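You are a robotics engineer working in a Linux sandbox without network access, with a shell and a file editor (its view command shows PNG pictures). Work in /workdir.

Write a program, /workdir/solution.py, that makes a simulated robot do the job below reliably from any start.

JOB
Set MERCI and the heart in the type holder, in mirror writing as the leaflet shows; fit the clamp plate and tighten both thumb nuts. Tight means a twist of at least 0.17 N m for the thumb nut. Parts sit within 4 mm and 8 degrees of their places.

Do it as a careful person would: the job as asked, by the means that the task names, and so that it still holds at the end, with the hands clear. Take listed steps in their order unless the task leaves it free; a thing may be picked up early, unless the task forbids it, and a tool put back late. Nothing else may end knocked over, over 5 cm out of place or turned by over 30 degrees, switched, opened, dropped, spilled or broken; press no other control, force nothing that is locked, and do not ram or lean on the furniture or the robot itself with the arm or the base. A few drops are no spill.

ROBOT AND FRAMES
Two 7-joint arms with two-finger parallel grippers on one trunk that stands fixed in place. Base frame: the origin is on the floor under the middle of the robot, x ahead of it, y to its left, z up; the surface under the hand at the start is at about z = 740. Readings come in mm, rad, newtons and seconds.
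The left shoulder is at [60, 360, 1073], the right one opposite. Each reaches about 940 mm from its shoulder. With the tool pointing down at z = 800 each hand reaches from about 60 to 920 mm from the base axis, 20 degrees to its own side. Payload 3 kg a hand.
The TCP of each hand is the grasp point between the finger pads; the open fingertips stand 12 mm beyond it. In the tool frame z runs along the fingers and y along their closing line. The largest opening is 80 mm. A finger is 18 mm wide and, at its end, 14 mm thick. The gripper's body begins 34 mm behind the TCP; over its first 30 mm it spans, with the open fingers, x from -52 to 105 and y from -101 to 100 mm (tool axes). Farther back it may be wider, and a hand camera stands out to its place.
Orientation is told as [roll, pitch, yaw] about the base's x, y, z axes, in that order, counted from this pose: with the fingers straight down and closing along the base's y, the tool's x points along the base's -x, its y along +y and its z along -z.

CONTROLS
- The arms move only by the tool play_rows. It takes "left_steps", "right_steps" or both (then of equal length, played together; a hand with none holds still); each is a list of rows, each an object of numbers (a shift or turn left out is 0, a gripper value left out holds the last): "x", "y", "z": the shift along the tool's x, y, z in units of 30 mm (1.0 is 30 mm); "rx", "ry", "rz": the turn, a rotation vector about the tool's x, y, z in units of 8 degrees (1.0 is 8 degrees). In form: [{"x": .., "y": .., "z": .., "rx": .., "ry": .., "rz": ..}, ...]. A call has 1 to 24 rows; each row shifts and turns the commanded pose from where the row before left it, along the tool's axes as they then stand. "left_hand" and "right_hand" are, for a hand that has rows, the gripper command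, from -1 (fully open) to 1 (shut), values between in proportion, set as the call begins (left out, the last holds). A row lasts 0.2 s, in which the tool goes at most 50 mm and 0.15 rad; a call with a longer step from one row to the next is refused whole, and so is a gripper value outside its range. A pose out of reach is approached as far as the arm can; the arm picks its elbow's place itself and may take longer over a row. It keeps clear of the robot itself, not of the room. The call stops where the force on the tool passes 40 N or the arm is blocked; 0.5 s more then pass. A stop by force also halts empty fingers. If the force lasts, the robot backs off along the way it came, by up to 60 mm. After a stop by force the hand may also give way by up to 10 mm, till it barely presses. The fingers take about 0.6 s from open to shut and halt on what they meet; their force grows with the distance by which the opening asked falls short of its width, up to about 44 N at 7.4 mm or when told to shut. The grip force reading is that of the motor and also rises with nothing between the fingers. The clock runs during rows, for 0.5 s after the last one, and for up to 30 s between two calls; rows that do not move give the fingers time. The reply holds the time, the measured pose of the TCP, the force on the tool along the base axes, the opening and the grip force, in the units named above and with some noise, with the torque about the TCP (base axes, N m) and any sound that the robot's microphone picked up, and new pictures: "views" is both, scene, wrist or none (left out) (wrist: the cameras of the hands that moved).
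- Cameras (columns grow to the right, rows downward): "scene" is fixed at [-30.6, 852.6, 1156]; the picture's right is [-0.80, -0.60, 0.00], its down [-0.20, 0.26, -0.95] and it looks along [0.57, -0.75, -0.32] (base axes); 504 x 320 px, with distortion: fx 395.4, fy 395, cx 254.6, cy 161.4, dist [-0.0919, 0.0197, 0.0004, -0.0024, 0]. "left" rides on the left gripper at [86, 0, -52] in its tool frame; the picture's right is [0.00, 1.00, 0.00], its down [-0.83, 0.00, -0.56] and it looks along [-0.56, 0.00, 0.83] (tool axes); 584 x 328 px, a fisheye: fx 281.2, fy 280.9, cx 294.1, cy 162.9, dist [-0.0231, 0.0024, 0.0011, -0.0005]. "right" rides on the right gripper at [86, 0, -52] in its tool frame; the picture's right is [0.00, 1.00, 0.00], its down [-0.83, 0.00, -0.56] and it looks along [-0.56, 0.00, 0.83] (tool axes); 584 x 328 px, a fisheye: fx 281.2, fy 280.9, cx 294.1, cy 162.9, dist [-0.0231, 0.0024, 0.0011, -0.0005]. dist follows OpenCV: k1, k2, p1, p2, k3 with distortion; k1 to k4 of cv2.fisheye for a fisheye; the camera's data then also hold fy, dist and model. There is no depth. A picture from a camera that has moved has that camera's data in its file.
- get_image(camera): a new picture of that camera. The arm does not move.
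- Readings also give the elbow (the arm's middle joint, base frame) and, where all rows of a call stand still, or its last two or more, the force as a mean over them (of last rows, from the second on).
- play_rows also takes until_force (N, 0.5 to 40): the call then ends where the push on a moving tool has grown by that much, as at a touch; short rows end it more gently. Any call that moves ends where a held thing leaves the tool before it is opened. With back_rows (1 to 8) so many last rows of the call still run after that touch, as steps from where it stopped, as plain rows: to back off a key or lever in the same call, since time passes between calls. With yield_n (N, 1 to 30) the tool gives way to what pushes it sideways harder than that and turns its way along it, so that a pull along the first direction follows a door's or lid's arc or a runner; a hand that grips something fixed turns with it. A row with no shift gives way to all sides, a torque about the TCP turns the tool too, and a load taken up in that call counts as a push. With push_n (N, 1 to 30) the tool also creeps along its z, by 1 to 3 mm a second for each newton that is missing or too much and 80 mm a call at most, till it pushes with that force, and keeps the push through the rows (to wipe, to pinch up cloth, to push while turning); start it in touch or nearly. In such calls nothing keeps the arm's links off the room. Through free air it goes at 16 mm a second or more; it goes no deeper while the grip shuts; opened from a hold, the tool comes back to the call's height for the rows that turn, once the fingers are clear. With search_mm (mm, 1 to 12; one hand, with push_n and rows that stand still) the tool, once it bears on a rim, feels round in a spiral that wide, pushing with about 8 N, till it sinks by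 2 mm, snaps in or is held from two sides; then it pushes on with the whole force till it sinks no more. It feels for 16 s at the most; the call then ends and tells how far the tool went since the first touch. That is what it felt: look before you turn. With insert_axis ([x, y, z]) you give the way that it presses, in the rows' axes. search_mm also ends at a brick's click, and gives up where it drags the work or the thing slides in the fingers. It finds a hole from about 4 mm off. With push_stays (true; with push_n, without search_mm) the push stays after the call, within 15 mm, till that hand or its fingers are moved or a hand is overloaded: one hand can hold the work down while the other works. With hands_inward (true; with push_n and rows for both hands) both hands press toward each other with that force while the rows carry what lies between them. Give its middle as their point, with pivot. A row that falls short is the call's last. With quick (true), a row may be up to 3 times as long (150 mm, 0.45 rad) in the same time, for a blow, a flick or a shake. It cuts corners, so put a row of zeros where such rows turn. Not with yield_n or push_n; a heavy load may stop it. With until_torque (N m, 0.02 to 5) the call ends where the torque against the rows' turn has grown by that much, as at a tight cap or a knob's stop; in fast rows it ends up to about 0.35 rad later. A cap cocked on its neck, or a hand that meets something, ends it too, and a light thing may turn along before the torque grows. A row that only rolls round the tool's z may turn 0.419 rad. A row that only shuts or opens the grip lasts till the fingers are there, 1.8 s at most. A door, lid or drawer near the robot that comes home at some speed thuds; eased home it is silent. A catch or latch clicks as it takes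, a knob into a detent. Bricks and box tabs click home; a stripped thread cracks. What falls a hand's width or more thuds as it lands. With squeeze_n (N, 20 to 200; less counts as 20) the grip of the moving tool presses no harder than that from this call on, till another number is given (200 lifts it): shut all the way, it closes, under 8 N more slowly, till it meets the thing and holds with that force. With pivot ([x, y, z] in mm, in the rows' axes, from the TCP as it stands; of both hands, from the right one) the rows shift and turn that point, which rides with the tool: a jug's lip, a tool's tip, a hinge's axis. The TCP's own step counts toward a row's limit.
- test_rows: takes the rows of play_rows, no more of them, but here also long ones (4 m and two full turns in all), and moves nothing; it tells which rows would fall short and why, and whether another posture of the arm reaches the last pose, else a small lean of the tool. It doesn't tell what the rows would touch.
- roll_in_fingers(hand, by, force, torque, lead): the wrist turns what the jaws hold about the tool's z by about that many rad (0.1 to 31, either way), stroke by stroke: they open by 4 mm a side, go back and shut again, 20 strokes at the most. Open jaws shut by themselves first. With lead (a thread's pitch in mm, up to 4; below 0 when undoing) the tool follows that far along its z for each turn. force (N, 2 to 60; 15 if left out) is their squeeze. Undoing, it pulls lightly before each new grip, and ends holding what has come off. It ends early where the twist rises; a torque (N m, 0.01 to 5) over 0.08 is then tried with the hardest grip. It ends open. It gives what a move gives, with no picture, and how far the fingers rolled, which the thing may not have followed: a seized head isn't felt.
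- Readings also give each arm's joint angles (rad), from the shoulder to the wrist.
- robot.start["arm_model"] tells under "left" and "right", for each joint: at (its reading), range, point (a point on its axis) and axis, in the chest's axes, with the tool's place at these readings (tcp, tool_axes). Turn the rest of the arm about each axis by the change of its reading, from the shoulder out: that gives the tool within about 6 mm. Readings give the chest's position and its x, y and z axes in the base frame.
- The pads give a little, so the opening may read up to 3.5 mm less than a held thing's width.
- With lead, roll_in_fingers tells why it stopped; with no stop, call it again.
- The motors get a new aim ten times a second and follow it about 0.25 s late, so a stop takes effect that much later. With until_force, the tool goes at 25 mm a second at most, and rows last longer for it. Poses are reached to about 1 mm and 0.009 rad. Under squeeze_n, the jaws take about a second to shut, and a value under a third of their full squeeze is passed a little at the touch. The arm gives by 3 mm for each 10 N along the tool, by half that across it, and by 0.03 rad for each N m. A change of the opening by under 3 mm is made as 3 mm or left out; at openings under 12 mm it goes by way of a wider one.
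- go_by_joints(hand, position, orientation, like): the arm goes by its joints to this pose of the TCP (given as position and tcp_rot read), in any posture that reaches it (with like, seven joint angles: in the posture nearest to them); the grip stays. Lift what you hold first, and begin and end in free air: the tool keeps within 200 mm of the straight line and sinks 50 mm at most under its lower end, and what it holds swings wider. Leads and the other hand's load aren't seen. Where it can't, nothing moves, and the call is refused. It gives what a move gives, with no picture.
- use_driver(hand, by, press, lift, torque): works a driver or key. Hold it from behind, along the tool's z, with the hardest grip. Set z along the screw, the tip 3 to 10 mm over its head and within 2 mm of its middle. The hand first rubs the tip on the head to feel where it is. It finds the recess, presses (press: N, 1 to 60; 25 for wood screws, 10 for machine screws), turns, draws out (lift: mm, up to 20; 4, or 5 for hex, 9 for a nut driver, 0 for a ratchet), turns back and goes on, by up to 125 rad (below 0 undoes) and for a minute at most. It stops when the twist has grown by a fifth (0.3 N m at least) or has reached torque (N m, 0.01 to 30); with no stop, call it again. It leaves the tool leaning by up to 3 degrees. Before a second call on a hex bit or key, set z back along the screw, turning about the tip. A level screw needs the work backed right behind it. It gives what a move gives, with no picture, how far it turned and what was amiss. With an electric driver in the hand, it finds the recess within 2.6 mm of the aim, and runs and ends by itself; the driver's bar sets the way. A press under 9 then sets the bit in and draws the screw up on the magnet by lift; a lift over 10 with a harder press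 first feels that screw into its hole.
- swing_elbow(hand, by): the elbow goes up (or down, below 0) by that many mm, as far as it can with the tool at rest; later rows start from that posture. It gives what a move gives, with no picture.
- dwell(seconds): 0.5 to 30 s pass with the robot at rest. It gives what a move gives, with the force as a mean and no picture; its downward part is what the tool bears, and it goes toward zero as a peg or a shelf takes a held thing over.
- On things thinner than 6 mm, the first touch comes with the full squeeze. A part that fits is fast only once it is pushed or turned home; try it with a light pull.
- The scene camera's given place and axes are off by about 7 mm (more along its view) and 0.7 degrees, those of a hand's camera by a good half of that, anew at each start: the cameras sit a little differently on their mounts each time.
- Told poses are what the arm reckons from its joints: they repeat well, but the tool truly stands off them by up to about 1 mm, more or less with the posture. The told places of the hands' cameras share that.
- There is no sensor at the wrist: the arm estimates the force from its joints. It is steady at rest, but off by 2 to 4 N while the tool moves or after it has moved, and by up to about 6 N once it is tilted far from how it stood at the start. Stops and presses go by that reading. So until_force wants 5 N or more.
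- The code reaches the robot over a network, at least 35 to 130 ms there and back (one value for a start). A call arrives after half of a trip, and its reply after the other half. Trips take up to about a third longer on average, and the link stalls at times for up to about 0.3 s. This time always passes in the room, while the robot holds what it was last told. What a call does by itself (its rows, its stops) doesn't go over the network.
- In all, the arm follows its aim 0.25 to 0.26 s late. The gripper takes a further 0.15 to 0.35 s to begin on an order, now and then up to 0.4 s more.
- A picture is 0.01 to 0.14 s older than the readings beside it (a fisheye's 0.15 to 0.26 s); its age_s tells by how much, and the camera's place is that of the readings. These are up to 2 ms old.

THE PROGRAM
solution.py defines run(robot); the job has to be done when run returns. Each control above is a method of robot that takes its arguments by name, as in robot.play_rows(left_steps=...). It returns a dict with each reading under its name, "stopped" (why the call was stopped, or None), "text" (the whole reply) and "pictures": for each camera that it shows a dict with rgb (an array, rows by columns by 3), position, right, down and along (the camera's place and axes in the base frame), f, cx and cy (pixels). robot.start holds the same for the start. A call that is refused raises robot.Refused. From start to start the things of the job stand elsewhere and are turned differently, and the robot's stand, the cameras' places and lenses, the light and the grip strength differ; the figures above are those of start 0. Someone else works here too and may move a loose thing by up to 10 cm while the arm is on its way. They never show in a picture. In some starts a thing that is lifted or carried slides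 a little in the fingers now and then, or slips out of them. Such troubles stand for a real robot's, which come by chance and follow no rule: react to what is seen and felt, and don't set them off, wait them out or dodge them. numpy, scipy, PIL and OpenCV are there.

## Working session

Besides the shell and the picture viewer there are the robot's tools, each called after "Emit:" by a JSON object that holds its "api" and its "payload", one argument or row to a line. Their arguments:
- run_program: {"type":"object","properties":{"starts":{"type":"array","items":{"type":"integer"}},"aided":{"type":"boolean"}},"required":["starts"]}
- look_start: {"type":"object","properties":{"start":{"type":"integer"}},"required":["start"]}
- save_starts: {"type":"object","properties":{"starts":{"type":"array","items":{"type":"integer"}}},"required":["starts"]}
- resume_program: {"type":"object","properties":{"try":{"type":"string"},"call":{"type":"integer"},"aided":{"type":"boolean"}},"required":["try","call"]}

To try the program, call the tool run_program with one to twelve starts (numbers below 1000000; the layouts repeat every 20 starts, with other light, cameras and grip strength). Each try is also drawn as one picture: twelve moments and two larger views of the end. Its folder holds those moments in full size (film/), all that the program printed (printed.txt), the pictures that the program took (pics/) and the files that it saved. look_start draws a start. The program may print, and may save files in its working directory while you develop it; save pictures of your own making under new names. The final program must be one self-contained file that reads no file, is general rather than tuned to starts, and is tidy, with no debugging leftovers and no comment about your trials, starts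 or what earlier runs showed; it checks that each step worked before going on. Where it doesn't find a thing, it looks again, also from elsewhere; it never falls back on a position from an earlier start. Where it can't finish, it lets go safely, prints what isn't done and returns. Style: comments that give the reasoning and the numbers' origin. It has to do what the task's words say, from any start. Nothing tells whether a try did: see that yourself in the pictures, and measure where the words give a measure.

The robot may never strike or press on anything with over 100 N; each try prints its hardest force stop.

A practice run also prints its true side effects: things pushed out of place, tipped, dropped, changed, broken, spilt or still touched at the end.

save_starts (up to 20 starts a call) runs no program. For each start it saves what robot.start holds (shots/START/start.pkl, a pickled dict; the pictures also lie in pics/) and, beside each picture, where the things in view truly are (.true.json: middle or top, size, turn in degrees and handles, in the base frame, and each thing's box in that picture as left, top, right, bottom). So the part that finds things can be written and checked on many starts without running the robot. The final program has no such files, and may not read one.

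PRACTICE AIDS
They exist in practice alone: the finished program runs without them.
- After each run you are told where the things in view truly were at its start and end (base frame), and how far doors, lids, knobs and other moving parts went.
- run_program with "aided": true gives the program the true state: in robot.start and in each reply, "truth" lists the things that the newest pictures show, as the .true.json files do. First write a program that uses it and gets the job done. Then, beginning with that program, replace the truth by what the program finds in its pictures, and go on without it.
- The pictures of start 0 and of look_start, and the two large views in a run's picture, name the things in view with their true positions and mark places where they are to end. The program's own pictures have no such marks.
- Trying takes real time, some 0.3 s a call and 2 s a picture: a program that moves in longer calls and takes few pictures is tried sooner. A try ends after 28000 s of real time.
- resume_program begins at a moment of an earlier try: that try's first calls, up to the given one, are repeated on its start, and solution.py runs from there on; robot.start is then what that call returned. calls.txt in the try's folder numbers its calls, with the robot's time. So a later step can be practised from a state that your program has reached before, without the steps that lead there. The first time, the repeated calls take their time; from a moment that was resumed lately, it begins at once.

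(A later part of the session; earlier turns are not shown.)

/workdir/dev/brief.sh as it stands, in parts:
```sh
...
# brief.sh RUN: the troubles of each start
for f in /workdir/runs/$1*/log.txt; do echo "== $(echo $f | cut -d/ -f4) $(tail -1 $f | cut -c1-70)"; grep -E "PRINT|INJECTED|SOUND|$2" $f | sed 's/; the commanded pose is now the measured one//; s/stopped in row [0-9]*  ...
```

View /workdir/pics/m1.png

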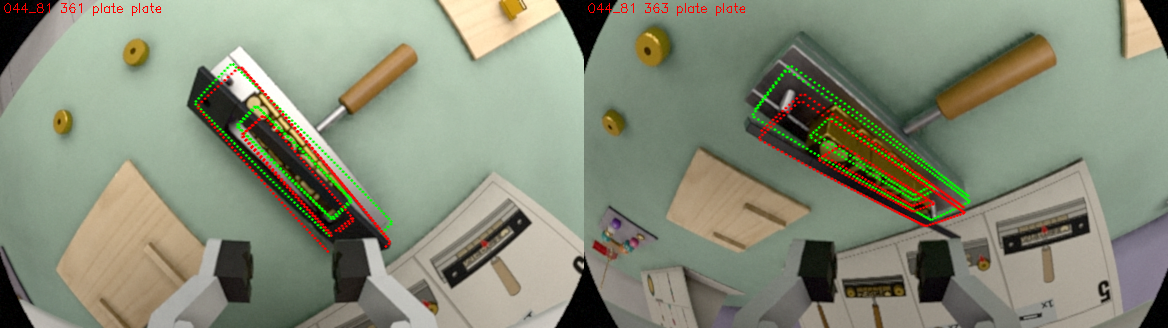

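Emit:
{"api": "run_program", "payload": {
  "starts": [80,81,82,83,84,85,87],
  "aided": true
}}

```text
start 80: the program ran to its end; ended at 1277 s after 718 calls; force stops 0; side effects: none; picture: runs/045_start80/film.png
truly, at the start (base frame, mm): type holder middle [425.0, 50.0, 757.0], turned 175.0 degrees; heart stamp middle [608.0, 388.0, 754.0], turned -32.0 degrees; letter i stamp middle [516.0, 157.0, 745.0], turned 161.0 degrees; letter c stamp middle [374.0, 367.0, 748.0], turned -144.0 degrees; letter r stamp middle [326.0, 371.0, 754.0], turned 9.0 degrees; letter e stamp middle [569.0, 151.0, 754.0], turned 7.0 degrees; letter m stamp middle [357.0, 241.0, 754.0], turned -110.0 degrees; clamp plate middle [399.0, -195.0, 756.0], turned -93.0 degrees; thumb nut middle [465.0, -220.0, 746.0], turned -122.0 degrees; thumb nut middle [560.0, 4.0, 746.0], turned -81.0 degrees; letter a stamp middle [424.0, 311.0, 760.0], turned -90.0 degrees; letter l stamp middle [486.0, 259.0, 760.0], turned -90.0 degrees; type board middle [455.0, 285.0, 743.0], turned -90.0 degrees; leaflet middle [715.0, 33.0, 873.0], turned -85.0 degrees; clamp rest middle [369.0, -194.0, 747.0], turned -93.0 degrees; small flower middle [368.0, 593.0, 758.0], turned -56.0 degrees
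truly, at the end (base frame, mm): type holder middle [427.0, 51.0, 757.0], turned 175.0 degrees; heart stamp middle [468.0, 98.0, 766.0], turned 175.0 degrees; letter i stamp middle [452.0, 99.0, 766.0], turned 175.0 degrees; letter c stamp middle [439.0, 100.0, 766.0], turned 175.0 degrees; letter r stamp middle [424.0, 102.0, 766.0], turned 175.0 degrees; letter e stamp middle [411.0, 103.0, 766.0], turned 175.0 degrees; letter m stamp middle [395.0, 104.0, 766.0], turned 175.0 degrees; clamp plate middle [432.0, 101.0, 762.0], turned -5.0 degrees; thumb nut middle [363.0, 107.0, 776.0], turned -123.0 degrees; thumb nut middle [499.0, 95.0, 776.0], turned -80.0 degrees; letter l stamp middle [486.0, 259.0, 760.0], turned -90.0 degrees; type board middle [455.0, 285.0, 743.0], turned -90.0 degrees; leaflet middle [715.0, 33.0, 873.0], turned -85.0 degrees; letter a stamp middle [424.0, 311.0, 760.0], turned -90.0 degrees; clamp rest middle [369.0, -194.0, 747.0], turned -93.0 degrees; keychain bar middle [465.0, -770.0, 814.0], turned -90.0 degrees
Trying to set the stamp M: not all stamps and nuts were found.
Trying to fit the clamp plate: injected drop.
Trying to fit the clamp plate: the plate had to be moved.
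Trying to fit the clamp plate: injected drop.
Trying to fit the clamp plate: the fingers did not get the plate.
Trying to set the stamp M: the fingers met something on their way to the plate.
Trying to set the stamp M: the plate had to be moved.
ABORTED

start 81: the program ran to its end; ended at 1809 s after 1077 calls; force stops 0; side effects: none; picture: runs/045_start81/film.png
truly, at the start (base frame, mm): type holder middle [544.0, -11.0, 757.0], turned 10.0 degrees; heart stamp middle [465.0, 426.0, 754.0], turned -38.0 degrees; letter i stamp middle [383.0, 284.0, 754.0], turned -177.0 degrees; letter c stamp middle [352.0, 106.0, 754.0], turned 37.0 degrees; letter r stamp middle [714.0, 151.0, 754.0], turned -150.0 degrees; letter e stamp middle [400.0, 152.0, 754.0], turned -31.0 degrees; letter m stamp middle [687.0, 282.0, 754.0], turned 74.0 degrees; clamp plate middle [595.0, -258.0, 756.0], turned -77.0 degrees; thumb nut middle [408.0, -134.0, 746.0], turned -173.0 degrees; thumb nut middle [408.0, -244.0, 746.0], turned -163.0 degrees; letter a stamp middle [474.0, 261.0, 760.0], turned -90.0 degrees; leaflet middle [785.0, -104.0, 873.0], turned -82.0 degrees; clamp rest middle [566.0, -265.0, 747.0], turned -77.0 degrees; type board middle [505.0, 235.0, 743.0], turned -90.0 degrees; letter l stamp middle [536.0, 209.0, 760.0], turned -90.0 degrees; small flower middle [418.0, 543.0, 758.0], turned -56.0 degrees
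truly, at the end (base frame, mm): type holder middle [545.0, -12.0, 757.0], turned 9.0 degrees; heart stamp middle [518.0, -67.0, 766.0], turned 10.0 degrees; letter i stamp middle [534.0, -65.0, 766.0], turned -171.0 degrees; letter c stamp middle [547.0, -63.0, 766.0], turned 9.0 degrees; letter r stamp middle [562.0, -61.0, 766.0], turned 9.0 degrees; letter e stamp middle [575.0, -59.0, 766.0], turned 9.0 degrees; letter m stamp middle [591.0, -56.0, 766.0], turned 9.0 degrees; clamp plate middle [553.0, -62.0, 762.0], turned 9.0 degrees; thumb nut middle [621.0, -51.0, 776.0], turned -170.0 degrees; thumb nut middle [670.0, -38.0, 751.0], turned -6.0 degrees; leaflet middle [785.0, -104.0, 873.0], turned -82.0 degrees; clamp rest middle [566.0, -265.0, 747.0], turned -77.0 degrees; letter l stamp middle [536.0, 209.0, 760.0], turned -90.0 degrees; type board middle [505.0, 235.0, 743.0], turned -90.0 degrees; letter a stamp middle [474.0, 261.0, 760.0], turned -90.0 degrees; small flower middle [417.0, 675.0, 758.0], turned -90.0 degrees
Trying to set the stamp M: not all stamps and nuts were found.
Trying to set the stamp R: the left arm was stopped in row 4 (left hand): the held thing left the tool; the commanded pose is now the measured one.
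Trying to set the stamp I: the right arm was stopped in row 6 (right hand): the held thing left the tool; the commanded pose is now the measured one.
Trying to fit the clamp plate: injected drop.
Trying to fit the clamp plate: the plate had to be moved.
Trying to fit the clamp plate: the plate is not where it was.
Trying to fit the clamp plate: injected drop.
Trying to fit the clamp plate: the plate had to be moved.
Trying to fit the clamp plate: the left arm was stopped in row 4 (left hand): the held thing left the tool; the commanded pose is now the measured one.
Trying to fit the clamp plate: the plate had to be moved.
Trying to put thumb nut 1 on its stud: injected drop.
Trying to put thumb nut 1 on its stud: the plate is not where it was.
Trying to put thumb nut 2 on its stud: no hand can take the nut.
Trying to put thumb nut 2 on its stud: no hand can take the nut.
Trying to put thumb nut 2 on its stud: no hand can take the nut.
Trying to put thumb nut 2 on its stud: no hand can take the nut.
ABORTED

start 82: the program ran to its end; ended at 1131 s after 683 calls; force stops 0; side effects: none; picture: runs/045_start82/film.png
truly, at the start (base frame, mm): type holder middle [589.0, -143.0, 757.0], turned -173.0 degrees; heart stamp middle [467.0, 122.0, 754.0], turned -144.0 degrees; letter i stamp middle [649.0, 94.0, 760.0], turned 76.0 degrees; letter c stamp middle [658.0, 11.0, 760.0], turned -149.0 degrees; letter r stamp middle [498.0, 52.0, 754.0], turned 101.0 degrees; letter e stamp middle [719.0, 6.0, 754.0], turned 48.0 degrees; letter m stamp middle [594.0, 264.0, 754.0], turned 9.0 degrees; clamp plate middle [596.0, -409.0, 756.0], turned -73.0 degrees; thumb nut middle [743.0, -392.0, 746.0], turned 124.0 degrees; thumb nut middle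 [658.0, -272.0, 746.0], turned -179.0 degrees; letter a stamp middle [574.0, 111.0, 760.0], turned -90.0 degrees; clamp rest middle [568.0, -418.0, 747.0], turned -73.0 degrees; type board middle [605.0, 85.0, 743.0], turned -90.0 degrees; letter l stamp middle [636.0, 59.0, 760.0], turned -90.0 degrees; small flower middle [518.0, 393.0, 758.0], turned -56.0 degrees; leaflet middle [885.0, -103.0, 873.0], turned -100.0 degrees
truly, at the end (base frame, mm): type holder middle [585.0, -142.0, 757.0], turned -172.0 degrees; heart stamp middle [614.0, -88.0, 766.0], turned -172.0 degrees; letter i stamp middle [596.0, -89.0, 766.0], turned -172.0 degrees; letter c stamp middle [583.0, -92.0, 766.0], turned -172.0 degrees; letter r stamp middle [569.0, -94.0, 766.0], turned -172.0 degrees; letter e stamp middle [555.0, -96.0, 766.0], turned -172.0 degrees; letter m stamp middle [540.0, -98.0, 766.0], turned -172.0 degrees; clamp plate middle [577.0, -92.0, 762.0], turned 8.0 degrees; thumb nut middle [645.0, -83.0, 776.0], turned 173.0 degrees; thumb nut middle [510.0, -102.0, 776.0], turned -169.0 degrees; letter l stamp middle [636.0, 61.0, 760.0], turned -90.0 degrees; type board middle [605.0, 87.0, 743.0], turned -90.0 degrees; letter a stamp middle [574.0, 113.0, 760.0], turned -90.0 degrees; leaflet middle [885.0, -103.0, 873.0], turned -100.0 degrees; clamp rest middle [568.0, -418.0, 747.0], turned -73.0 degrees; small flower middle [517.0, 525.0, 758.0], turned -90.0 degrees
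Trying to set the stamp M: the M has slid in the fingers.
Trying to set the stamp M: not all stamps and nuts were found.
Trying to fit the clamp plate: the right arm was stopped in row 4 (right hand): the held thing left the tool; the commanded pose is now the measured one.
Trying to fit the clamp plate: the plate had to be moved.
Trying to fit the clamp plate: injected drop.
Trying to fit the clamp plate: the plate had to be moved.
Trying to put thumb nut 1 on its stud: injected drop.
Trying to put thumb nut 2 on its stud: the left arm did not get where it was sent.
ABORTED

start 83: the program ran to its end; ended at 797 s after 462 calls; force stops 0; side effects: none; picture: runs/045_start83/film.png
truly, at the start (base frame, mm): type holder middle [477.0, -137.0, 757.0], turned -95.0 degrees; heart stamp middle [259.0, 64.0, 754.0], turned 110.0 degrees; letter i stamp middle [492.0, 75.0, 754.0], turned 69.0 degrees; letter c stamp middle [498.0, 34.0, 754.0], turned 109.0 degrees; letter r stamp middle [420.0, 146.0, 760.0], turned 124.0 degrees; letter e stamp middle [413.0, 264.0, 754.0], turned 143.0 degrees; letter m stamp middle [524.0, 154.0, 754.0], turned 59.0 degrees; clamp plate middle [443.0, -375.0, 756.0], turned -62.0 degrees; thumb nut middle [353.0, -39.0, 746.0], turned 102.0 degrees; thumb nut middle [289.0, -84.0, 746.0], turned -166.0 degrees; letter a stamp middle [360.0, 136.0, 760.0], turned -90.0 degrees; letter l stamp middle [423.0, 84.0, 760.0], turned -90.0 degrees; leaflet middle [688.0, -85.0, 873.0], turned -94.0 degrees; type board middle [391.0, 110.0, 743.0], turned -90.0 degrees; clamp rest middle [417.0, -389.0, 747.0], turned -62.0 degrees; small flower middle [317.0, 443.0, 758.0], turned -56.0 degrees
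truly, at the end (base frame, mm): type holder middle [477.0, -140.0, 757.0], turned -94.0 degrees; heart stamp middle [429.0, -100.0, 766.0], turned -94.0 degrees; letter i stamp middle [428.0, -117.0, 766.0], turned 85.0 degrees; letter c stamp middle [427.0, -130.0, 766.0], turned -94.0 degrees; letter r stamp middle [425.0, -145.0, 766.0], turned -94.0 degrees; letter e stamp middle [424.0, -158.0, 766.0], turned -94.0 degrees; letter m stamp middle [423.0, -174.0, 766.0], turned -94.0 degrees; clamp plate middle [426.0, -136.0, 762.0], turned 86.0 degrees; thumb nut middle [431.0, -68.0, 776.0], turned 100.0 degrees; thumb nut middle [421.0, -204.0, 776.0], turned -137.0 degrees; letter l stamp middle [423.0, 84.0, 760.0], turned -90.0 degrees; type board middle [391.0, 110.0, 743.0], turned -90.0 degrees; letter a stamp middle [360.0, 136.0, 760.0], turned -90.0 degrees; leaflet middle [688.0, -85.0, 873.0], turned -94.0 degrees; clamp rest middle [417.0, -389.0, 747.0], turned -62.0 degrees; small bead middle [378.0, -683.0, 754.0], turned -90.0 degrees
Trying to fit the clamp plate: injected drop.
Trying to fit the clamp plate: the plate had to be moved.
Trying to fit the clamp plate: injected drop.
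Trying to fit the clamp plate: the plate had to be moved.
ABORTED

start 84: the program ran to its end; ended at 1206 s after 710 calls; force stops 0; side effects: none; picture: runs/045_start84/film.png
truly, at the start (base frame, mm): type holder middle [463.0, 32.0, 757.0], turned -92.0 degrees; heart stamp middle [563.0, 159.0, 754.0], turned -125.0 degrees; letter i stamp middle [338.0, 53.0, 754.0], turned -115.0 degrees; letter c stamp middle [325.0, 255.0, 754.0], turned 89.0 degrees; letter r stamp middle [319.0, 191.0, 754.0], turned 171.0 degrees; letter e stamp middle [340.0, 10.0, 754.0], turned 136.0 degrees; letter m stamp middle [357.0, 432.0, 754.0], turned -18.0 degrees; clamp plate middle [386.0, -217.0, 756.0], turned -92.0 degrees; thumb nut middle [301.0, -133.0, 751.0], turned -47.0 degrees; thumb nut middle [495.0, -157.0, 746.0], turned -166.0 degrees; leaflet middle [752.0, -21.0, 873.0], turned -96.0 degrees; clamp rest middle [356.0, -217.0, 747.0], turned -92.0 degrees; letter l stamp middle [486.0, 259.0, 760.0], turned -90.0 degrees; letter a stamp middle [424.0, 311.0, 760.0], turned -90.0 degrees; type board middle [455.0, 285.0, 743.0], turned -90.0 degrees; small flower middle [434.0, 627.0, 758.0], turned -22.0 degrees
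truly, at the end (base frame, mm): type holder middle [463.0, 31.0, 757.0], turned -92.0 degrees; heart stamp middle [414.0, 68.0, 766.0], turned -93.0 degrees; letter i stamp middle [413.0, 52.0, 766.0], turned -92.0 degrees; letter c stamp middle [413.0, 39.0, 766.0], turned -92.0 degrees; letter r stamp middle [412.0, 24.0, 766.0], turned -92.0 degrees; letter e stamp middle [411.0, 11.0, 766.0], turned -92.0 degrees; letter m stamp middle [411.0, -5.0, 766.0], turned -92.0 degrees; clamp plate middle [398.0, 27.0, 776.0], turned -84.0 degrees; thumb nut middle [301.0, -133.0, 751.0], turned -47.0 degrees; thumb nut middle [495.0, -157.0, 746.0], turned -166.0 degrees; small flower middle [367.0, 659.0, 758.0], turned -73.0 degrees; small flower middle [367.0, 725.0, 758.0], turned -90.0 degrees; keychain bar middle [465.0, -770.0, 814.0], turned -90.0 degrees; small flower middle [367.0, 593.0, 758.0], turned -56.0 degrees; new bead middle [428.0, -641.0, 757.0], turned -90.0 degrees; small flower middle [434.0, 692.0, 758.0], turned -39.0 degrees
Trying to set the stamp M: not all stamps and nuts were found.
Trying to fit the clamp plate: injected drop.
Trying to fit the clamp plate: the plate had to be moved.
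Trying to fit the clamp plate: injected drop.
Trying to fit the clamp plate: the holder was not found.
Trying to fit the clamp plate: the holder was not found.
Trying to fit the clamp plate: the holder was not found.
Trying to fit the clamp plate: the holder was not found.
Trying to fit the clamp plate: the holder was not found.
Trying to fit the clamp plate: the holder was not found.
Trying to fit the clamp plate: the holder was not found.
Not done: fit the clamp plate; put thumb nut 1 on its stud; put thumb nut 2 on its stud; tighten thumb nut 1; tighten thumb nut 2.

start 85: the program ran to its end; ended at 1350 s after 799 calls; force stops 0; side effects: none; picture: runs/045_start85/film.png
truly, at the start (base frame, mm): type holder middle [637.0, -139.0, 757.0], turned -3.0 degrees; heart stamp middle [603.0, 193.0, 760.0], turned -64.0 degrees; letter i stamp middle [618.0, 246.0, 754.0], turned 142.0 degrees; letter c stamp middle [790.0, 149.0, 754.0], turned 145.0 degrees; letter r stamp middle [511.0, -88.0, 754.0], turned 77.0 degrees; letter e stamp middle [654.0, 3.0, 757.0], turned -107.0 degrees; letter m stamp middle [480.0, 188.0, 754.0], turned -56.0 degrees; clamp plate middle [706.0, -389.0, 756.0], turned -105.0 degrees; thumb nut middle [544.0, -260.0, 746.0], turned 38.0 degrees; thumb nut middle [621.0, -449.0, 751.0], turned -80.0 degrees; clamp rest middle [677.0, -382.0, 747.0], turned -105.0 degrees; small flower middle [584.0, 427.0, 758.0], turned -22.0 degrees; small flower middle [517.0, 393.0, 758.0], turned -56.0 degrees; letter a stamp middle [551.0, 115.0, 760.0], turned -91.0 degrees; letter l stamp middle [613.0, 62.0, 760.0], turned -91.0 degrees; type board middle [582.0, 88.0, 743.0], turned -91.0 degrees
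truly, at the end (base frame, mm): type holder middle [638.0, -139.0, 757.0], turned -3.0 degrees; heart stamp middle [599.0, -188.0, 766.0], turned -3.0 degrees; letter i stamp middle [615.0, -189.0, 766.0], turned 177.0 degrees; letter c stamp middle [629.0, -189.0, 766.0], turned -4.0 degrees; letter r stamp middle [644.0, -190.0, 766.0], turned -3.0 degrees; letter e stamp middle [657.0, -191.0, 766.0], turned -3.0 degrees; letter m stamp middle [673.0, -192.0, 766.0], turned -4.0 degrees; clamp plate middle [635.0, -189.0, 762.0], turned 176.0 degrees; thumb nut middle [567.0, -186.0, 776.0], turned 126.0 degrees; thumb nut middle [703.0, -194.0, 776.0], turned -77.0 degrees; clamp rest middle [677.0, -382.0, 747.0], turned -105.0 degrees; letter l stamp middle [613.0, 62.0, 760.0], turned -91.0 degrees; type board middle [582.0, 88.0, 743.0], turned -91.0 degrees; letter a stamp middle [551.0, 115.0, 760.0], turned -91.0 degrees; leaflet middle [879.0, -120.0, 873.0], turned -90.0 degrees; small flower middle [517.0, 525.0, 758.0], turned -90.0 degrees
Trying to fit the clamp plate: injected drop.
Trying to fit the clamp plate: the plate had to be moved.
Trying to fit the clamp plate: the plate had to be moved.
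Trying to fit the clamp plate: injected drop.
Trying to fit the clamp plate: the plate had to be moved.
Trying to put thumb nut 1 on its stud: the nut is not where it was.
Trying to put thumb nut 2 on its stud: injected drop.
Trying to put thumb nut 2 on its stud: not all stamps and nuts were found.
Trying to put thumb nut 2 on its stud: the nut has slid in the fingers.
ABORTED

start 87: the program ran to its end; ended at 2140 s after 1149 calls; force stops 0; side effects: none; picture: runs/045_start87/film.png
truly, at the start (base frame, mm): type holder middle [316.0, -73.0, 757.0], turned -86.0 degrees; heart stamp middle [517.0, 184.0, 754.0], turned 6.0 degrees; letter i stamp middle [441.0, 305.0, 745.0], turned 141.0 degrees; letter c stamp middle [465.0, 55.0, 754.0], turned 103.0 degrees; letter r stamp middle [481.0, -115.0, 754.0], turned 81.0 degrees; letter e stamp middle [276.0, 131.0, 760.0], turned -140.0 degrees; letter m stamp middle [492.0, 123.0, 754.0], turned -63.0 degrees; clamp plate middle [372.0, -304.0, 756.0], turned -69.0 degrees; thumb nut middle [524.0, -258.0, 746.0], turned -52.0 degrees; thumb nut middle [286.0, -348.0, 750.0], turned 100.0 degrees; leaflet middle [686.0, -111.0, 873.0], turned -94.0 degrees; twine reel middle [810.0, 300.0, 770.0], turned -20.0 degrees; twine reel middle [820.0, 420.0, 770.0], turned -60.0 degrees; clamp rest middle [344.0, -315.0, 747.0], turned -69.0 degrees; letter l stamp middle [365.0, 189.0, 760.0], turned -101.0 degrees; twine reel middle [820.0, -470.0, 770.0], turned 20.0 degrees
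truly, at the end (base frame, mm): type holder middle [317.0, -75.0, 757.0], turned -85.0 degrees; heart stamp middle [263.0, -43.0, 766.0], turned -85.0 degrees; letter i stamp middle [265.0, -60.0, 766.0], turned -86.0 degrees; letter c stamp middle [266.0, -73.0, 766.0], turned -86.0 degrees; letter r stamp middle [267.0, -88.0, 766.0], turned -85.0 degrees; letter e stamp middle [268.0, -101.0, 766.0], turned -85.0 degrees; letter m stamp middle [269.0, -117.0, 766.0], turned -85.0 degrees; clamp plate middle [442.0, 29.0, 742.0], turned 90.0 degrees; thumb nut middle [524.0, -258.0, 746.0], turned -52.0 degrees; thumb nut middle [286.0, -348.0, 750.0], turned 100.0 degrees; letter l stamp middle [365.0, 189.0, 760.0], turned -101.0 degrees; type board middle [340.0, 221.0, 743.0], turned -101.0 degrees; letter a stamp middle [314.0, 252.0, 760.0], turned -101.0 degrees; leaflet middle [686.0, -111.0, 873.0], turned -94.0 degrees; clamp rest middle [344.0, -315.0, 747.0], turned -69.0 degrees; end knob middle [378.0, -687.0, 755.0], turned -90.0 degrees
Trying to set the stamp M: the fingers met something on their way to the M.
Trying to fit the clamp plate: injected drop.
Trying to fit the clamp plate: the plate has slid in the fingers.
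Trying to fit the clamp plate: the plate had to be moved.
Trying to fit the clamp plate: injected drop.
Trying to fit the clamp plate: the right arm did not get where it was sent.
Trying to set the stamp E: the fingers met something on their way to the plate.
Trying to set the stamp E: the fingers met something on their way to the plate.
Trying to set the stamp E: the fingers met something on their way to the plate.
Trying to set the stamp E: the fingers met something on their way to the plate.
Trying to set the stamp E: the fingers met something on their way to the plate.
Trying to set the stamp E: the right arm was stopped in row 3 (right hand): the held thing left the tool; the commanded pose is now the measured one.
Trying to set the stamp E: the plate has slid in the fingers.
Trying to fit the clamp plate: the plate had to be moved.
Trying to fit the clamp plate: the plate had to be moved.
Trying to fit the clamp plate: the plate had to be moved.
ABORTED
```

```bash
cd /workdir && for s in 80 81 84 85 87; do echo "=== $s"; awk '/INJECTED/{f=1} f' runs/045_start$s/log.txt | grep -E "PRINT|INJECTED|SOUND|plate|find holder|bump|miss|grip|nut" | grep -v "in place\|STEP\|  test" | sed 's/; the commanded pose is now the measured one//; s/stopped in row [0-9]* (.* hand): //' | cut -c1-200 | head -44; done
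```

```text
=== 80
 364   698 INJECTED DROP plate over [8.0 13.5 2.8]
 365   699 PRINT Trying to fit the clamp plate: injected drop.
 399   742 find holder 0.75 0.89 [426.8 99.2 740.0] 174.81
 403   755 plate 0.67 [418.0 70.0 754.0] [415.2 68.4 759.7] 11.04
 407   763 plate 0.68 [418.0 70.0 740.0] [415.2 68.5 759.7] 11.64
 411   772 plate 0.69 [418.0 67.0 781.0] [415.3 68.3 759.8] 11.31
 416   786 plate 0.32 [424.0 -542.0 754.0] [423.3 -537.4 763.4] 14.23
 416   786 plan plate {'cramped': True} right [349.0 69.6 772.5 87.0 8.7 -0.1] [531.8 -370.5 755.5 90.0 20.0 0.0] [66.2 -0.5 15.5]
 420   800 last look plate True 0.45 0.00 0.00 [-0.3 -1.1 0.0 0.0 0.0 0.5]
 423   804 grip 35.30 35.50 [1.0 0.2 -1.0 -0.1 -0.0 -0.1]
 425   806 hold plate 0.95 [-0.4 0.1 0.7 0.4 0.0 0.6] 35.30
 427   811 hold plate 1.00 [-0.6 0.1 0.3 0.1 0.0 0.2] 35.30
 431   817 PRINT Trying to fit the clamp plate: the plate had to be moved.
 465   860 find holder 0.85 0.96 [426.7 99.1 740.0] 174.78
 469   875 plate 0.96 [598.0 -374.0 740.0] [597.7 -372.0 742.5] 0.00
 469   875 plan plate {'fine': True} right [597.7 -372.0 753.0 0.4 -0.0 0.0] [426.7 99.1 772.5 -5.2 -0.0 -0.0] [0.0 0.0 13.0]
 472   880 last look plate True 1.00 0.00 0.00 [-0.3 -0.4 -0.0 0.0 -0.0 -0.2]
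 475   886 grip 39.30 40.00 [-0.4 -0.4 0.1 0.1 -0.2 -0.2]
 477   888 hold plate 0.80 [0.2 0.1 0.4 -0.0 -0.1 -0.0] 39.30
 480   895 INJECTED DROP plate over [2.1 5.4 -0.7]
 481   896 PRINT Trying to fit the clamp plate: injected drop.
 515   938 find holder 0.58 0.91 [427.0 99.0 740.0] 174.61
 519   951 plate 0.78 [427.0 100.0 754.0] [423.1 88.2 776.3] 54.04
 519   951 plan plate {'cramped': True} left [356.1 86.8 784.6 -97.8 34.0 -0.3] [567.8 418.5 755.5 -90.0 -20.0 0.0] [66.2 -0.5 15.5]
 525   967 last look plate True 0.64 0.00 0.00 [-1.1 -3.6 0.0 -0.0 -0.0 1.3]
 528   973 grip 0.00 35.50 [0.9 0.4 0.7 0.3 -0.1 0.2]
 529   974 PRINT Trying to fit the clamp plate: the fingers did not get the plate.
 562  1015 find holder 0.67 0.92 [431.8 98.8 740.0] 174.36
 566  1028 plate 0.75 [430.0 97.0 754.0] [428.1 89.3 774.6] 47.34
 566  1028 plan plate {'cramped': True} left [429.3 95.9 792.3 -16.4 -9.5 27.7] [641.0 430.2 761.8 -30.0 -10.0 0.0] [0.0 17.6 9.5]
 571  1042 last look plate True 0.41 0.00 0.00 [1.9 -0.2 -0.0 0.0 0.0 -0.4]
 574  1047 bump [-0.0 -2.2 4.7 -0.1 0.2 -0.1] [2.1 -1.5 3.8]
 574  1047 PRINT Trying to set the stamp M: the fingers met something on their way to the plate.
 608  1090 find holder 0.68 0.92 [431.8 98.8 740.0] 174.43
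 612  1102 plate 0.82 [430.0 100.0 754.0] [429.1 88.9 775.2] 47.70
 612  1102 plan plate {'cramped': True} left [492.1 66.4 784.2 -101.8 27.7 -0.1] [700.2 418.5 755.5 -90.0 -20.0 0.0] [66.2 0.5 15.5]
 619  1120 last look plate True 0.73 0.00 0.00 [-0.9 3.3 -0.0 0.0 -0.0 0.7]
 622  1125 grip 35.00 35.50 [0.4 0.0 0.6 0.1 -0.1 -0.1]
 624  1127 hold plate 0.80 [-1.7 -0.3 1.3 -0.5 -0.0 0.2] 35.00
 627  1134 hold plate 1.00 [-0.9 -0.1 0.7 0.2 -0.0 0.3] 35.00
 631  1140 PRINT Trying to set the stamp M: the plate had to be moved.
 665  1182 find holder 0.89 0.95 [431.4 99.3 740.0] 174.56
 672  1203 plate 0.93 [631.0 418.0 740.0] [634.8 418.2 742.5] 0.00
 672  1203 plan plate {'fine': True} left [634.8 418.2 753.0 -0.3 0.0 -0.0] [431.4 99.3 772.5 -5.4 -0.0 -0.0] [0.0 0.0 13.0]
=== 81
 467   840 INJECTED DROP plate over [6.4 -8.9 7.1]
 468   841 PRINT Trying to fit the clamp plate: injected drop.
 503   884 find holder 0.86 0.87 [553.1 -61.0 740.0] 10.04
 507   898 plate 0.90 [568.0 -110.0 740.0] [570.8 -109.6 742.5] 0.00
 507   898 plan plate {'cramped': True} right [574.8 -124.1 753.0 15.5 0.0 0.0] [406.0 16.0 753.0 0.0 0.0 0.0] [0.0 15.0 13.0]
 510   905 last look plate True 0.83 0.00 0.00 [0.1 0.2 -0.0 -0.0 -0.0 -0.1]
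 513   911 grip 9.60 10.00 [-0.4 0.3 0.3 -0.2 -0.1 -0.2]
 515   913 hold plate 0.83 [-0.6 -0.0 0.8 -0.0 0.1 -0.1] 9.60
 517   916 hold plate 0.99 [-0.1 0.0 0.1 -0.0 0.1 0.0] 9.60
 521   922 PRINT Trying to fit the clamp plate: the plate had to be moved.
 554   964 find holder 0.93 0.98 [553.2 -60.7 740.0] 10.17
 558   978 plate 0.97 [406.0 31.0 740.0] [405.3 30.7 742.5] 0.00
 558   978 plan plate {'fine': True} right [405.3 30.7 753.0 -0.1 0.0 -0.0] [553.2 -60.7 772.5 10.2 0.0 0.0] [0.0 0.0 13.0]
 561   981 last look plate False 0.33 0.00 0.00 [1.7 0.6 -0.0 0.0 -0.0 -2.1]
 561   981 PRINT Trying to fit the clamp plate: the plate is not where it was.
 594  1022 find holder 0.85 0.96 [553.6 -60.6 740.0] 10.14
 598  1036 plate 0.97 [412.0 61.0 740.0] [410.0 61.2 742.5] 0.00
 598  1036 plan plate {'fine': True} right [410.0 61.2 753.0 -2.3 0.0 0.0] [553.6 -60.6 772.5 10.1 0.0 -0.0] [0.0 0.0 13.0]
 601  1039 last look plate True 0.99 0.00 0.00 [-0.2 0.1 -0.0 -0.0 0.0 -0.0]
 604  1044 grip 39.60 40.00 [0.4 0.3 -0.2 -0.1 0.1 -0.1]
 606  1047 hold plate 0.78 [-0.8 0.0 0.8 -0.0 -0.1 -0.1] 39.60
 609  1051 INJECTED DROP plate over [-6.1 -23.5 -3.6]
 610  1052 PRINT Trying to fit the clamp plate: injected drop.
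 644  1094 find holder 0.75 0.84 [553.5 -60.9 740.0] 10.23
 648  1107 plate 0.83 [547.0 -107.0 740.0] [547.4 -108.8 742.5] 0.00
 648  1107 plan plate {'cramped': True} right [549.6 -123.6 753.0 8.7 0.0 0.0] [406.0 16.0 753.0 0.0 0.0 0.0] [0.0 15.0 13.0]
 651  1114 last look plate True 0.78 0.00 0.00 [0.0 -0.0 0.0 -0.0 -0.0 0.1]
 654  1120 grip 9.60 10.00 [-0.2 0.2 0.1 0.2 -0.2 -0.0]
 656  1122 hold plate 0.89 [-0.3 0.0 0.7 -0.0 0.3 0.2] 9.60
 658  1125 hold plate 1.00 [-0.1 -0.0 0.1 -0.0 0.0 -0.0] 9.60
 662  1131 PRINT Trying to fit the clamp plate: the plate had to be moved.
 695  1173 find holder 0.91 0.98 [553.2 -60.6 740.0] 10.07
 699  1187 plate 0.99 [406.0 31.0 740.0] [405.2 30.7 742.5] 0.00
 699  1187 plan plate {'fine': True} left [405.2 30.7 753.0 -0.2 0.0 -0.0] [553.2 -60.6 772.5 10.1 0.0 0.0] [0.0 0.0 13.0]
 705  1199 last look plate True 0.98 0.00 0.00 [-0.8 -0.9 -0.0 -0.0 0.0 -0.2]
 708  1206 grip 39.60 40.00 [0.5 -0.3 0.6 0.2 0.2 -0.2]
 710  1208 hold plate 0.81 [0.3 -0.0 1.2 0.0 -0.6 0.1] 39.60
 712  1211 hold plate 0.77 [0.3 0.3 -0.6 -0.0 0.5 0.2] 39.60
 713  1212 miss the held thing left the tool [3.8 -13.6 12.6 0.1 0.0 0.0] [555.6 -62.6 799.2 10.2 0.1 -0.0] [22.7 42.4 20.2 99.5 -20.2 41.9 63.7]
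 713  1212 PRINT Trying to fit the clamp plate: the left arm was the held thing left the tool.
 752  1264 find holder 0.62 0.86 [553.5 -62.2 740.0] 9.84
 756  1278 plate 0.82 [565.0 -92.0 740.0] [564.3 -98.0 753.2] 35.57
 756  1278 plan plate {'cramped': True} right [500.1 -115.7 764.5 99.2 -15.6 0.4] [372.4 -26.1 755.5 150.0 20.0 0.0] [66.2 -0.5 15.5]
 760  1288 last look plate True 0.61 0.00 0.00 [0.2 0.2 -0.0 0.0 -0.0 -0.1]
=== 84
 307   584 INJECTED DROP plate over [-3.7 -24.4 -6.7]
 308   585 PRINT Trying to fit the clamp plate: injected drop.
 343   631 find holder 0.81 0.95 [410.9 32.8 740.0] -92.35
 347   648 plate 0.96 [352.0 43.0 740.0] [354.4 43.3 740.3] 0.48
 347   648 plan plate {'cramped': True} right [339.5 42.1 750.8 94.7 0.4 0.2] [583.0 -389.0 753.0 90.0 0.0 0.0] [0.0 15.0 13.0]
 350   655 last look plate True 0.91 0.00 0.00 [-0.0 -0.8 0.0 -0.0 -0.0 -0.1]
 353   661 grip 9.70 10.00 [0.6 0.1 1.2 0.0 -0.3 -0.1]
 355   664 hold plate 0.98 [-0.6 -0.1 -0.8 0.0 0.2 0.1] 9.70
 357   669 hold plate 1.00 [0.0 0.0 -0.0 0.0 -0.0 0.0] 9.70
 361   675 PRINT Trying to fit the clamp plate: the plate had to be moved.
 395   718 find holder 0.72 0.99 [411.3 32.7 740.0] -92.37
 399   733 plate 0.88 [592.0 -389.0 740.0] [596.9 -389.6 742.5] 0.00
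 399   733 plan plate {'fine': True} right [596.9 -389.6 753.0 90.0 -0.0 0.0] [411.3 32.7 772.5 87.6 0.0 -0.0] [0.0 0.0 13.0]
 402   740 last look plate True 0.92 0.00 0.00 [-0.1 1.7 -0.0 0.0 -0.0 -0.1]
 405   746 grip 39.60 40.00 [0.6 0.1 0.7 -0.1 0.1 0.1]
 407   749 hold plate 0.97 [-0.5 -0.0 1.0 0.0 -0.0 -0.0] 39.60
 410   755 INJECTED DROP plate over [4.9 -0.2 5.7]
 411   756 PRINT Trying to fit the clamp plate: injected drop.
 446   801 find holder 0.31 0.92 [409.3 31.2 740.0] -90.55
 450   807 find holder 0.15 0.31 [610.1 6.9 740.0] 84.10
 455   821 find holder 0.22 0.29 [652.3 -144.4 740.0] -95.54
 455   821 PRINT Trying to fit the clamp plate: the holder was not found.
 488   864 find holder 0.29 0.77 [409.3 22.1 740.0] -90.78
 492   876 find holder 0.29 0.48 [661.5 -58.1 740.0] -95.69
 496   882 find holder 0.15 0.36 [609.4 1.0 740.0] 84.13
 496   882 PRINT Trying to fit the clamp plate: the holder was not found.
 530   927 find holder 0.30 0.76 [409.4 31.0 740.0] -90.23
 534   934 find holder 0.16 0.56 [610.3 9.4 740.0] 84.46
 539   947 find holder 0.31 0.47 [661.9 -46.3 740.0] -95.57
 539   947 PRINT Trying to fit the clamp plate: the holder was not found.
 572   989 find holder 0.27 0.73 [409.6 21.9 740.0] -90.62
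 576   996 find holder 0.26 0.53 [612.0 20.7 740.0] 84.20
 581  1010 find holder 0.25 0.50 [652.5 -145.5 740.0] -95.65
 581  1010 PRINT Trying to fit the clamp plate: the holder was not found.
 614  1054 find holder 0.29 0.78 [409.1 31.3 740.0] -90.22
 618  1066 find holder 0.32 0.48 [660.7 -62.0 740.0] -95.67
 622  1072 find holder 0.19 0.38 [610.5 5.4 740.0] 83.91
 622  1072 PRINT Trying to fit the clamp plate: the holder was not found.
 656  1117 find holder 0.27 0.75 [409.3 21.8 740.0] -90.85
 660  1124 find holder 0.21 0.54 [610.5 3.8 740.0] 83.86
 665  1138 find holder 0.31 0.47 [661.8 -45.4 740.0] -95.60
 665  1138 PRINT Trying to fit the clamp plate: the holder was not found.
 698  1180 find holder 0.28 0.72 [409.4 22.0 740.0] -90.62
 702  1187 find holder 0.27 0.51 [609.3 -1.4 740.0] 84.00
=== 85
 212   370 INJECTED DROP plate over [0.2 19.3 -1.9]
 213   372 PRINT Trying to fit the clamp plate: injected drop.
 248   415 find holder 0.61 0.80 [635.2 -189.0 740.0] -3.06
 252   428 plate 0.60 [628.0 -161.0 754.0] [627.1 -157.8 760.0] 11.08
 256   436 plate 0.53 [637.0 -158.0 740.0] [627.3 -157.8 760.0] 9.64
 260   444 plate 0.67 [610.0 -161.0 781.0] [626.8 -157.5 759.9] 11.24
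 260   444 plan plate {'cramped': True} right [561.3 -148.2 773.3 83.7 -8.8 0.4] [777.4 -485.3 755.5 60.0 -20.0 0.0] [66.2 0.5 15.5]
 263   456 last look plate True 0.56 0.00 0.00 [-1.7 0.9 0.0 0.0 0.0 2.0]
 266   460 grip 35.40 35.50 [-0.2 0.0 -0.1 -0.1 0.3 0.3]
 268   462 hold plate 0.85 [-3.4 -0.1 2.1 -0.5 0.0 -1.2] 35.40
 270   467 hold plate 0.91 [-2.6 -0.0 2.6 1.2 0.0 1.2] 35.40
 274   473 PRINT Trying to fit the clamp plate: the plate had to be moved.
 308   516 find holder 0.80 0.95 [635.0 -190.0 740.0] -2.78
 312   534 plate 0.97 [826.0 -521.0 740.0] [831.5 -523.4 741.1] 2.29
 312   534 plan plate {'cramped': True} right [798.8 -520.4 753.8 -31.1 -9.8 -2.3] [512.2 -578.0 754.5 60.0 -10.0 0.0] [29.5 15.0 14.5]
 315   542 last look plate True 0.98 0.00 0.00 [0.1 0.1 0.0 -0.0 -0.0 -0.0]
 318   547 grip 9.60 10.00 [-0.1 0.7 0.4 -0.1 -0.0 0.2]
 320   550 hold plate 0.89 [-0.4 -0.0 -0.6 -0.0 0.3 0.2] 9.60
 322   553 hold plate 0.87 [-0.0 0.1 0.1 -0.0 0.1 -0.1] 9.60
 326   559 PRINT Trying to fit the clamp plate: the plate had to be moved.
 360   602 find holder 0.86 0.87 [634.9 -190.0 740.0] -3.11
 364   618 plate 0.91 [511.0 -545.0 740.0] [513.5 -544.9 742.5] 0.00
 364   618 plan plate {'fine': True} right [513.5 -544.9 753.0 60.0 -0.0 0.0] [634.9 -190.0 772.5 -3.1 -0.0 -0.0] [0.0 0.0 13.0]
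 367   622 last look plate True 0.90 0.00 0.00 [-1.9 -1.1 -0.0 -0.0 0.0 -0.2]
 370   628 grip 39.50 40.00 [-0.7 0.1 0.5 0.2 -0.1 0.2]
 372   630 hold plate 0.88 [-2.0 0.0 0.8 0.0 0.1 -0.0] 39.50
 375   636 INJECTED DROP plate over [2.6 -10.0 6.3]
 376   637 PRINT Trying to fit the clamp plate: injected drop.
 410   678 find holder 0.57 0.85 [636.0 -190.1 740.0] -2.64
 414   690 plate 0.63 [637.0 -191.0 754.0] [635.5 -198.4 774.6] 46.50
 418   698 plate 0.60 [646.0 -197.0 740.0] [635.1 -198.7 774.2] 45.86
 418   698 plan plate {'cramped': True} right [635.3 -193.0 795.4 14.1 26.0 29.8] [505.0 -359.9 765.3 0.0 30.0 -0.0] [0.0 18.8 12.8]
 421   707 last look plate True 0.51 0.00 0.00 [0.4 -0.5 -0.0 0.0 -0.0 -0.6]
 424   712 grip 10.20 11.11 [-0.1 -0.9 2.4 -0.1 0.3 -0.1]
 426   714 hold plate 0.83 [-0.2 -0.1 -0.1 0.3 0.2 0.2] 10.20
 428   717 hold plate 0.94 [-0.3 0.1 0.2 0.1 0.4 0.1] 10.20
 432   722 PRINT Trying to fit the clamp plate: the plate had to be moved.
 465   763 find holder 0.84 0.92 [635.4 -189.2 740.0] -3.02
 469   776 plate 0.98 [502.0 -371.0 740.0] [504.0 -372.7 741.7] 2.28
 469   776 plan plate {'fine': True} right [504.1 -373.1 752.7 -0.3 0.5 2.2] [635.4 -189.2 773.0 -3.0 0.0 0.0] [0.0 0.0 13.5]
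 472   781 last look plate True 0.97 0.00 0.00 [0.2 -0.3 -0.0 -0.0 0.0 -0.0]
 475   787 grip 39.50 40.00 [-0.1 0.4 1.0 0.1 0.0 -0.1]
 477   789 hold plate 0.82 [-0.3 -0.2 0.2 0.0 -0.1 0.1] 39.50
 479   792 hold plate 0.69 [0.1 -0.2 -0.4 0.0 -0.3 0.1] 39.50
=== 87
 310   584 INJECTED DROP plate over [-9.2 -34.5 1.4]
 311   585 PRINT Trying to fit the clamp plate: injected drop.
 350   639 find holder 0.81 0.78 [267.1 -78.7 740.0] -84.94
 356   661 plate 0.84 [226.0 -80.0 740.0] [225.7 -76.8 750.9] 31.88
 356   661 plan plate {'cramped': True} left [224.6 -143.2 763.1 -175.2 11.9 0.8] [442.5 -38.2 755.5 -180.0 -20.0 0.0] [66.2 0.5 15.5]
 359   669 miss None [-46.9 350.5 -172.7 119.0 -8.9 0.2] [334.0 -624.6 1097.7 -4.6 -1.2 0.0] [-44.7 -96.4 72.2 173.6 77.5 107.4 -151.9]
 366   684 last look plate True 0.57 0.00 0.00 [0.7 -0.7 -0.0 -0.0 0.0 0.2]
 369   689 grip 35.30 35.50 [0.4 -0.8 1.3 -0.2 0.0 -0.0]
 371   692 hold plate 0.20 [0.2 -0.0 0.8 -0.0 0.0 0.3] 35.30
 371   692 PRINT Trying to fit the clamp plate: the plate has slid in the fingers.
 413   753 find holder 0.79 0.75 [267.4 -78.6 740.0] -85.03
 419   775 plate 0.84 [226.0 -80.0 740.0] [225.9 -78.0 750.8] 31.98
 419   775 plan plate {'cramped': True} left [224.8 -144.4 763.1 4.7 -12.0 -0.9] [442.5 -38.2 755.5 -0.0 20.0 0.0] [66.2 0.5 15.5]
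 430   798 last look plate True 0.70 0.00 0.00 [-0.0 0.5 0.0 -0.0 0.0 -0.5]
 433   804 grip 35.30 35.50 [0.9 0.2 0.0 -0.1 0.2 0.4]
 435   806 hold plate 0.95 [-1.2 -0.2 0.6 -0.5 0.0 -0.5] 35.30
 437   809 hold plate 0.96 [-1.5 -0.1 0.8 -0.3 0.0 -0.6] 35.30
 441   815 PRINT Trying to fit the clamp plate: the plate had to be moved.
 476   862 find holder 0.82 0.83 [267.1 -78.6 740.0] -85.04
 480   875 plate 0.99 [439.0 28.0 740.0] [441.2 28.2 742.5] 0.00
 480   875 plan plate {'fine': True} right [441.1 27.7 754.5 89.4 10.0 -0.0] [267.2 -79.1 774.0 95.0 10.0 0.0] [0.5 -0.0 14.5]
 483   881 last look plate True 0.99 0.00 0.00 [-0.0 -0.3 -0.0 0.0 -0.0 0.1]
 486   886 grip 39.30 40.00 [0.1 -0.4 1.2 0.2 -0.2 0.1]
 488   888 hold plate 0.98 [0.0 -0.0 0.5 0.0 -0.3 0.2] 39.30
 491   893 INJECTED DROP plate over [1.0 3.4 5.9]
 492   894 PRINT Trying to fit the clamp plate: injected drop.
 528   945 find holder 0.51 0.86 [266.8 -79.7 740.0] -85.90
 532   961 plate 0.59 [268.0 -80.0 754.0] [274.8 -77.6 775.1] 46.71
 536   972 plate 0.57 [274.0 -77.0 781.0] [274.7 -77.7 775.2] 47.13
 540   982 plate 0.41 [265.0 -80.0 740.0] [274.7 -77.4 777.3] 47.33
 545   994 miss None [-24.1 -14.3 1.2 -78.8 19.6 0.3] [289.8 -234.8 962.0 195.0 -11.3 -0.0] [-21.0 -98.7 67.4 173.8 61.9 95.7 -132.2]
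 545   994 PRINT Trying to fit the clamp plate: the right arm did not get where it was sent.
 581  1045 find holder 0.51 0.85 [266.8 -79.8 740.0] -85.96
 585  1061 plate 0.61 [271.0 -80.0 754.0] [274.8 -77.4 775.2] 47.26
 589  1072 plate 0.60 [274.0 -77.0 781.0] [274.9 -77.6 775.1] 47.17
 593  1082 plate 0.46 [268.0 -77.0 740.0] [270.1 -79.1 762.1] 9.02
 597  1094 plate 0.36 [205.0 -329.0 781.0] [206.9 -328.1 763.8] 86.97
 597  1094 plan plate {'cramped': True} right [282.9 -11.0 784.3 180.9 -27.3 0.1] [441.5 94.2 755.5 180.0 20.0 0.0] [66.2 0.5 15.5]
 600  1103 last look plate True 0.61 0.00 0.00 [-0.1 -0.1 0.0 -0.0 -0.0 0.0]
 603  1107 bump [0.1 0.1 3.9 -0.0 -0.2 0.1] [-1.9 1.6 -0.3]
 603  1107 PRINT Trying to set the stamp E: the fingers met something on their way to the plate.
 640  1160 find holder 0.48 0.82 [267.0 -79.7 740.0] -85.96
 644  1176 plate 0.61 [268.0 -80.0 754.0] [274.8 -77.6 774.8] 46.92
 648  1187 plate 0.57 [271.0 -80.0 781.0] [274.6 -77.6 775.2] 47.23
```

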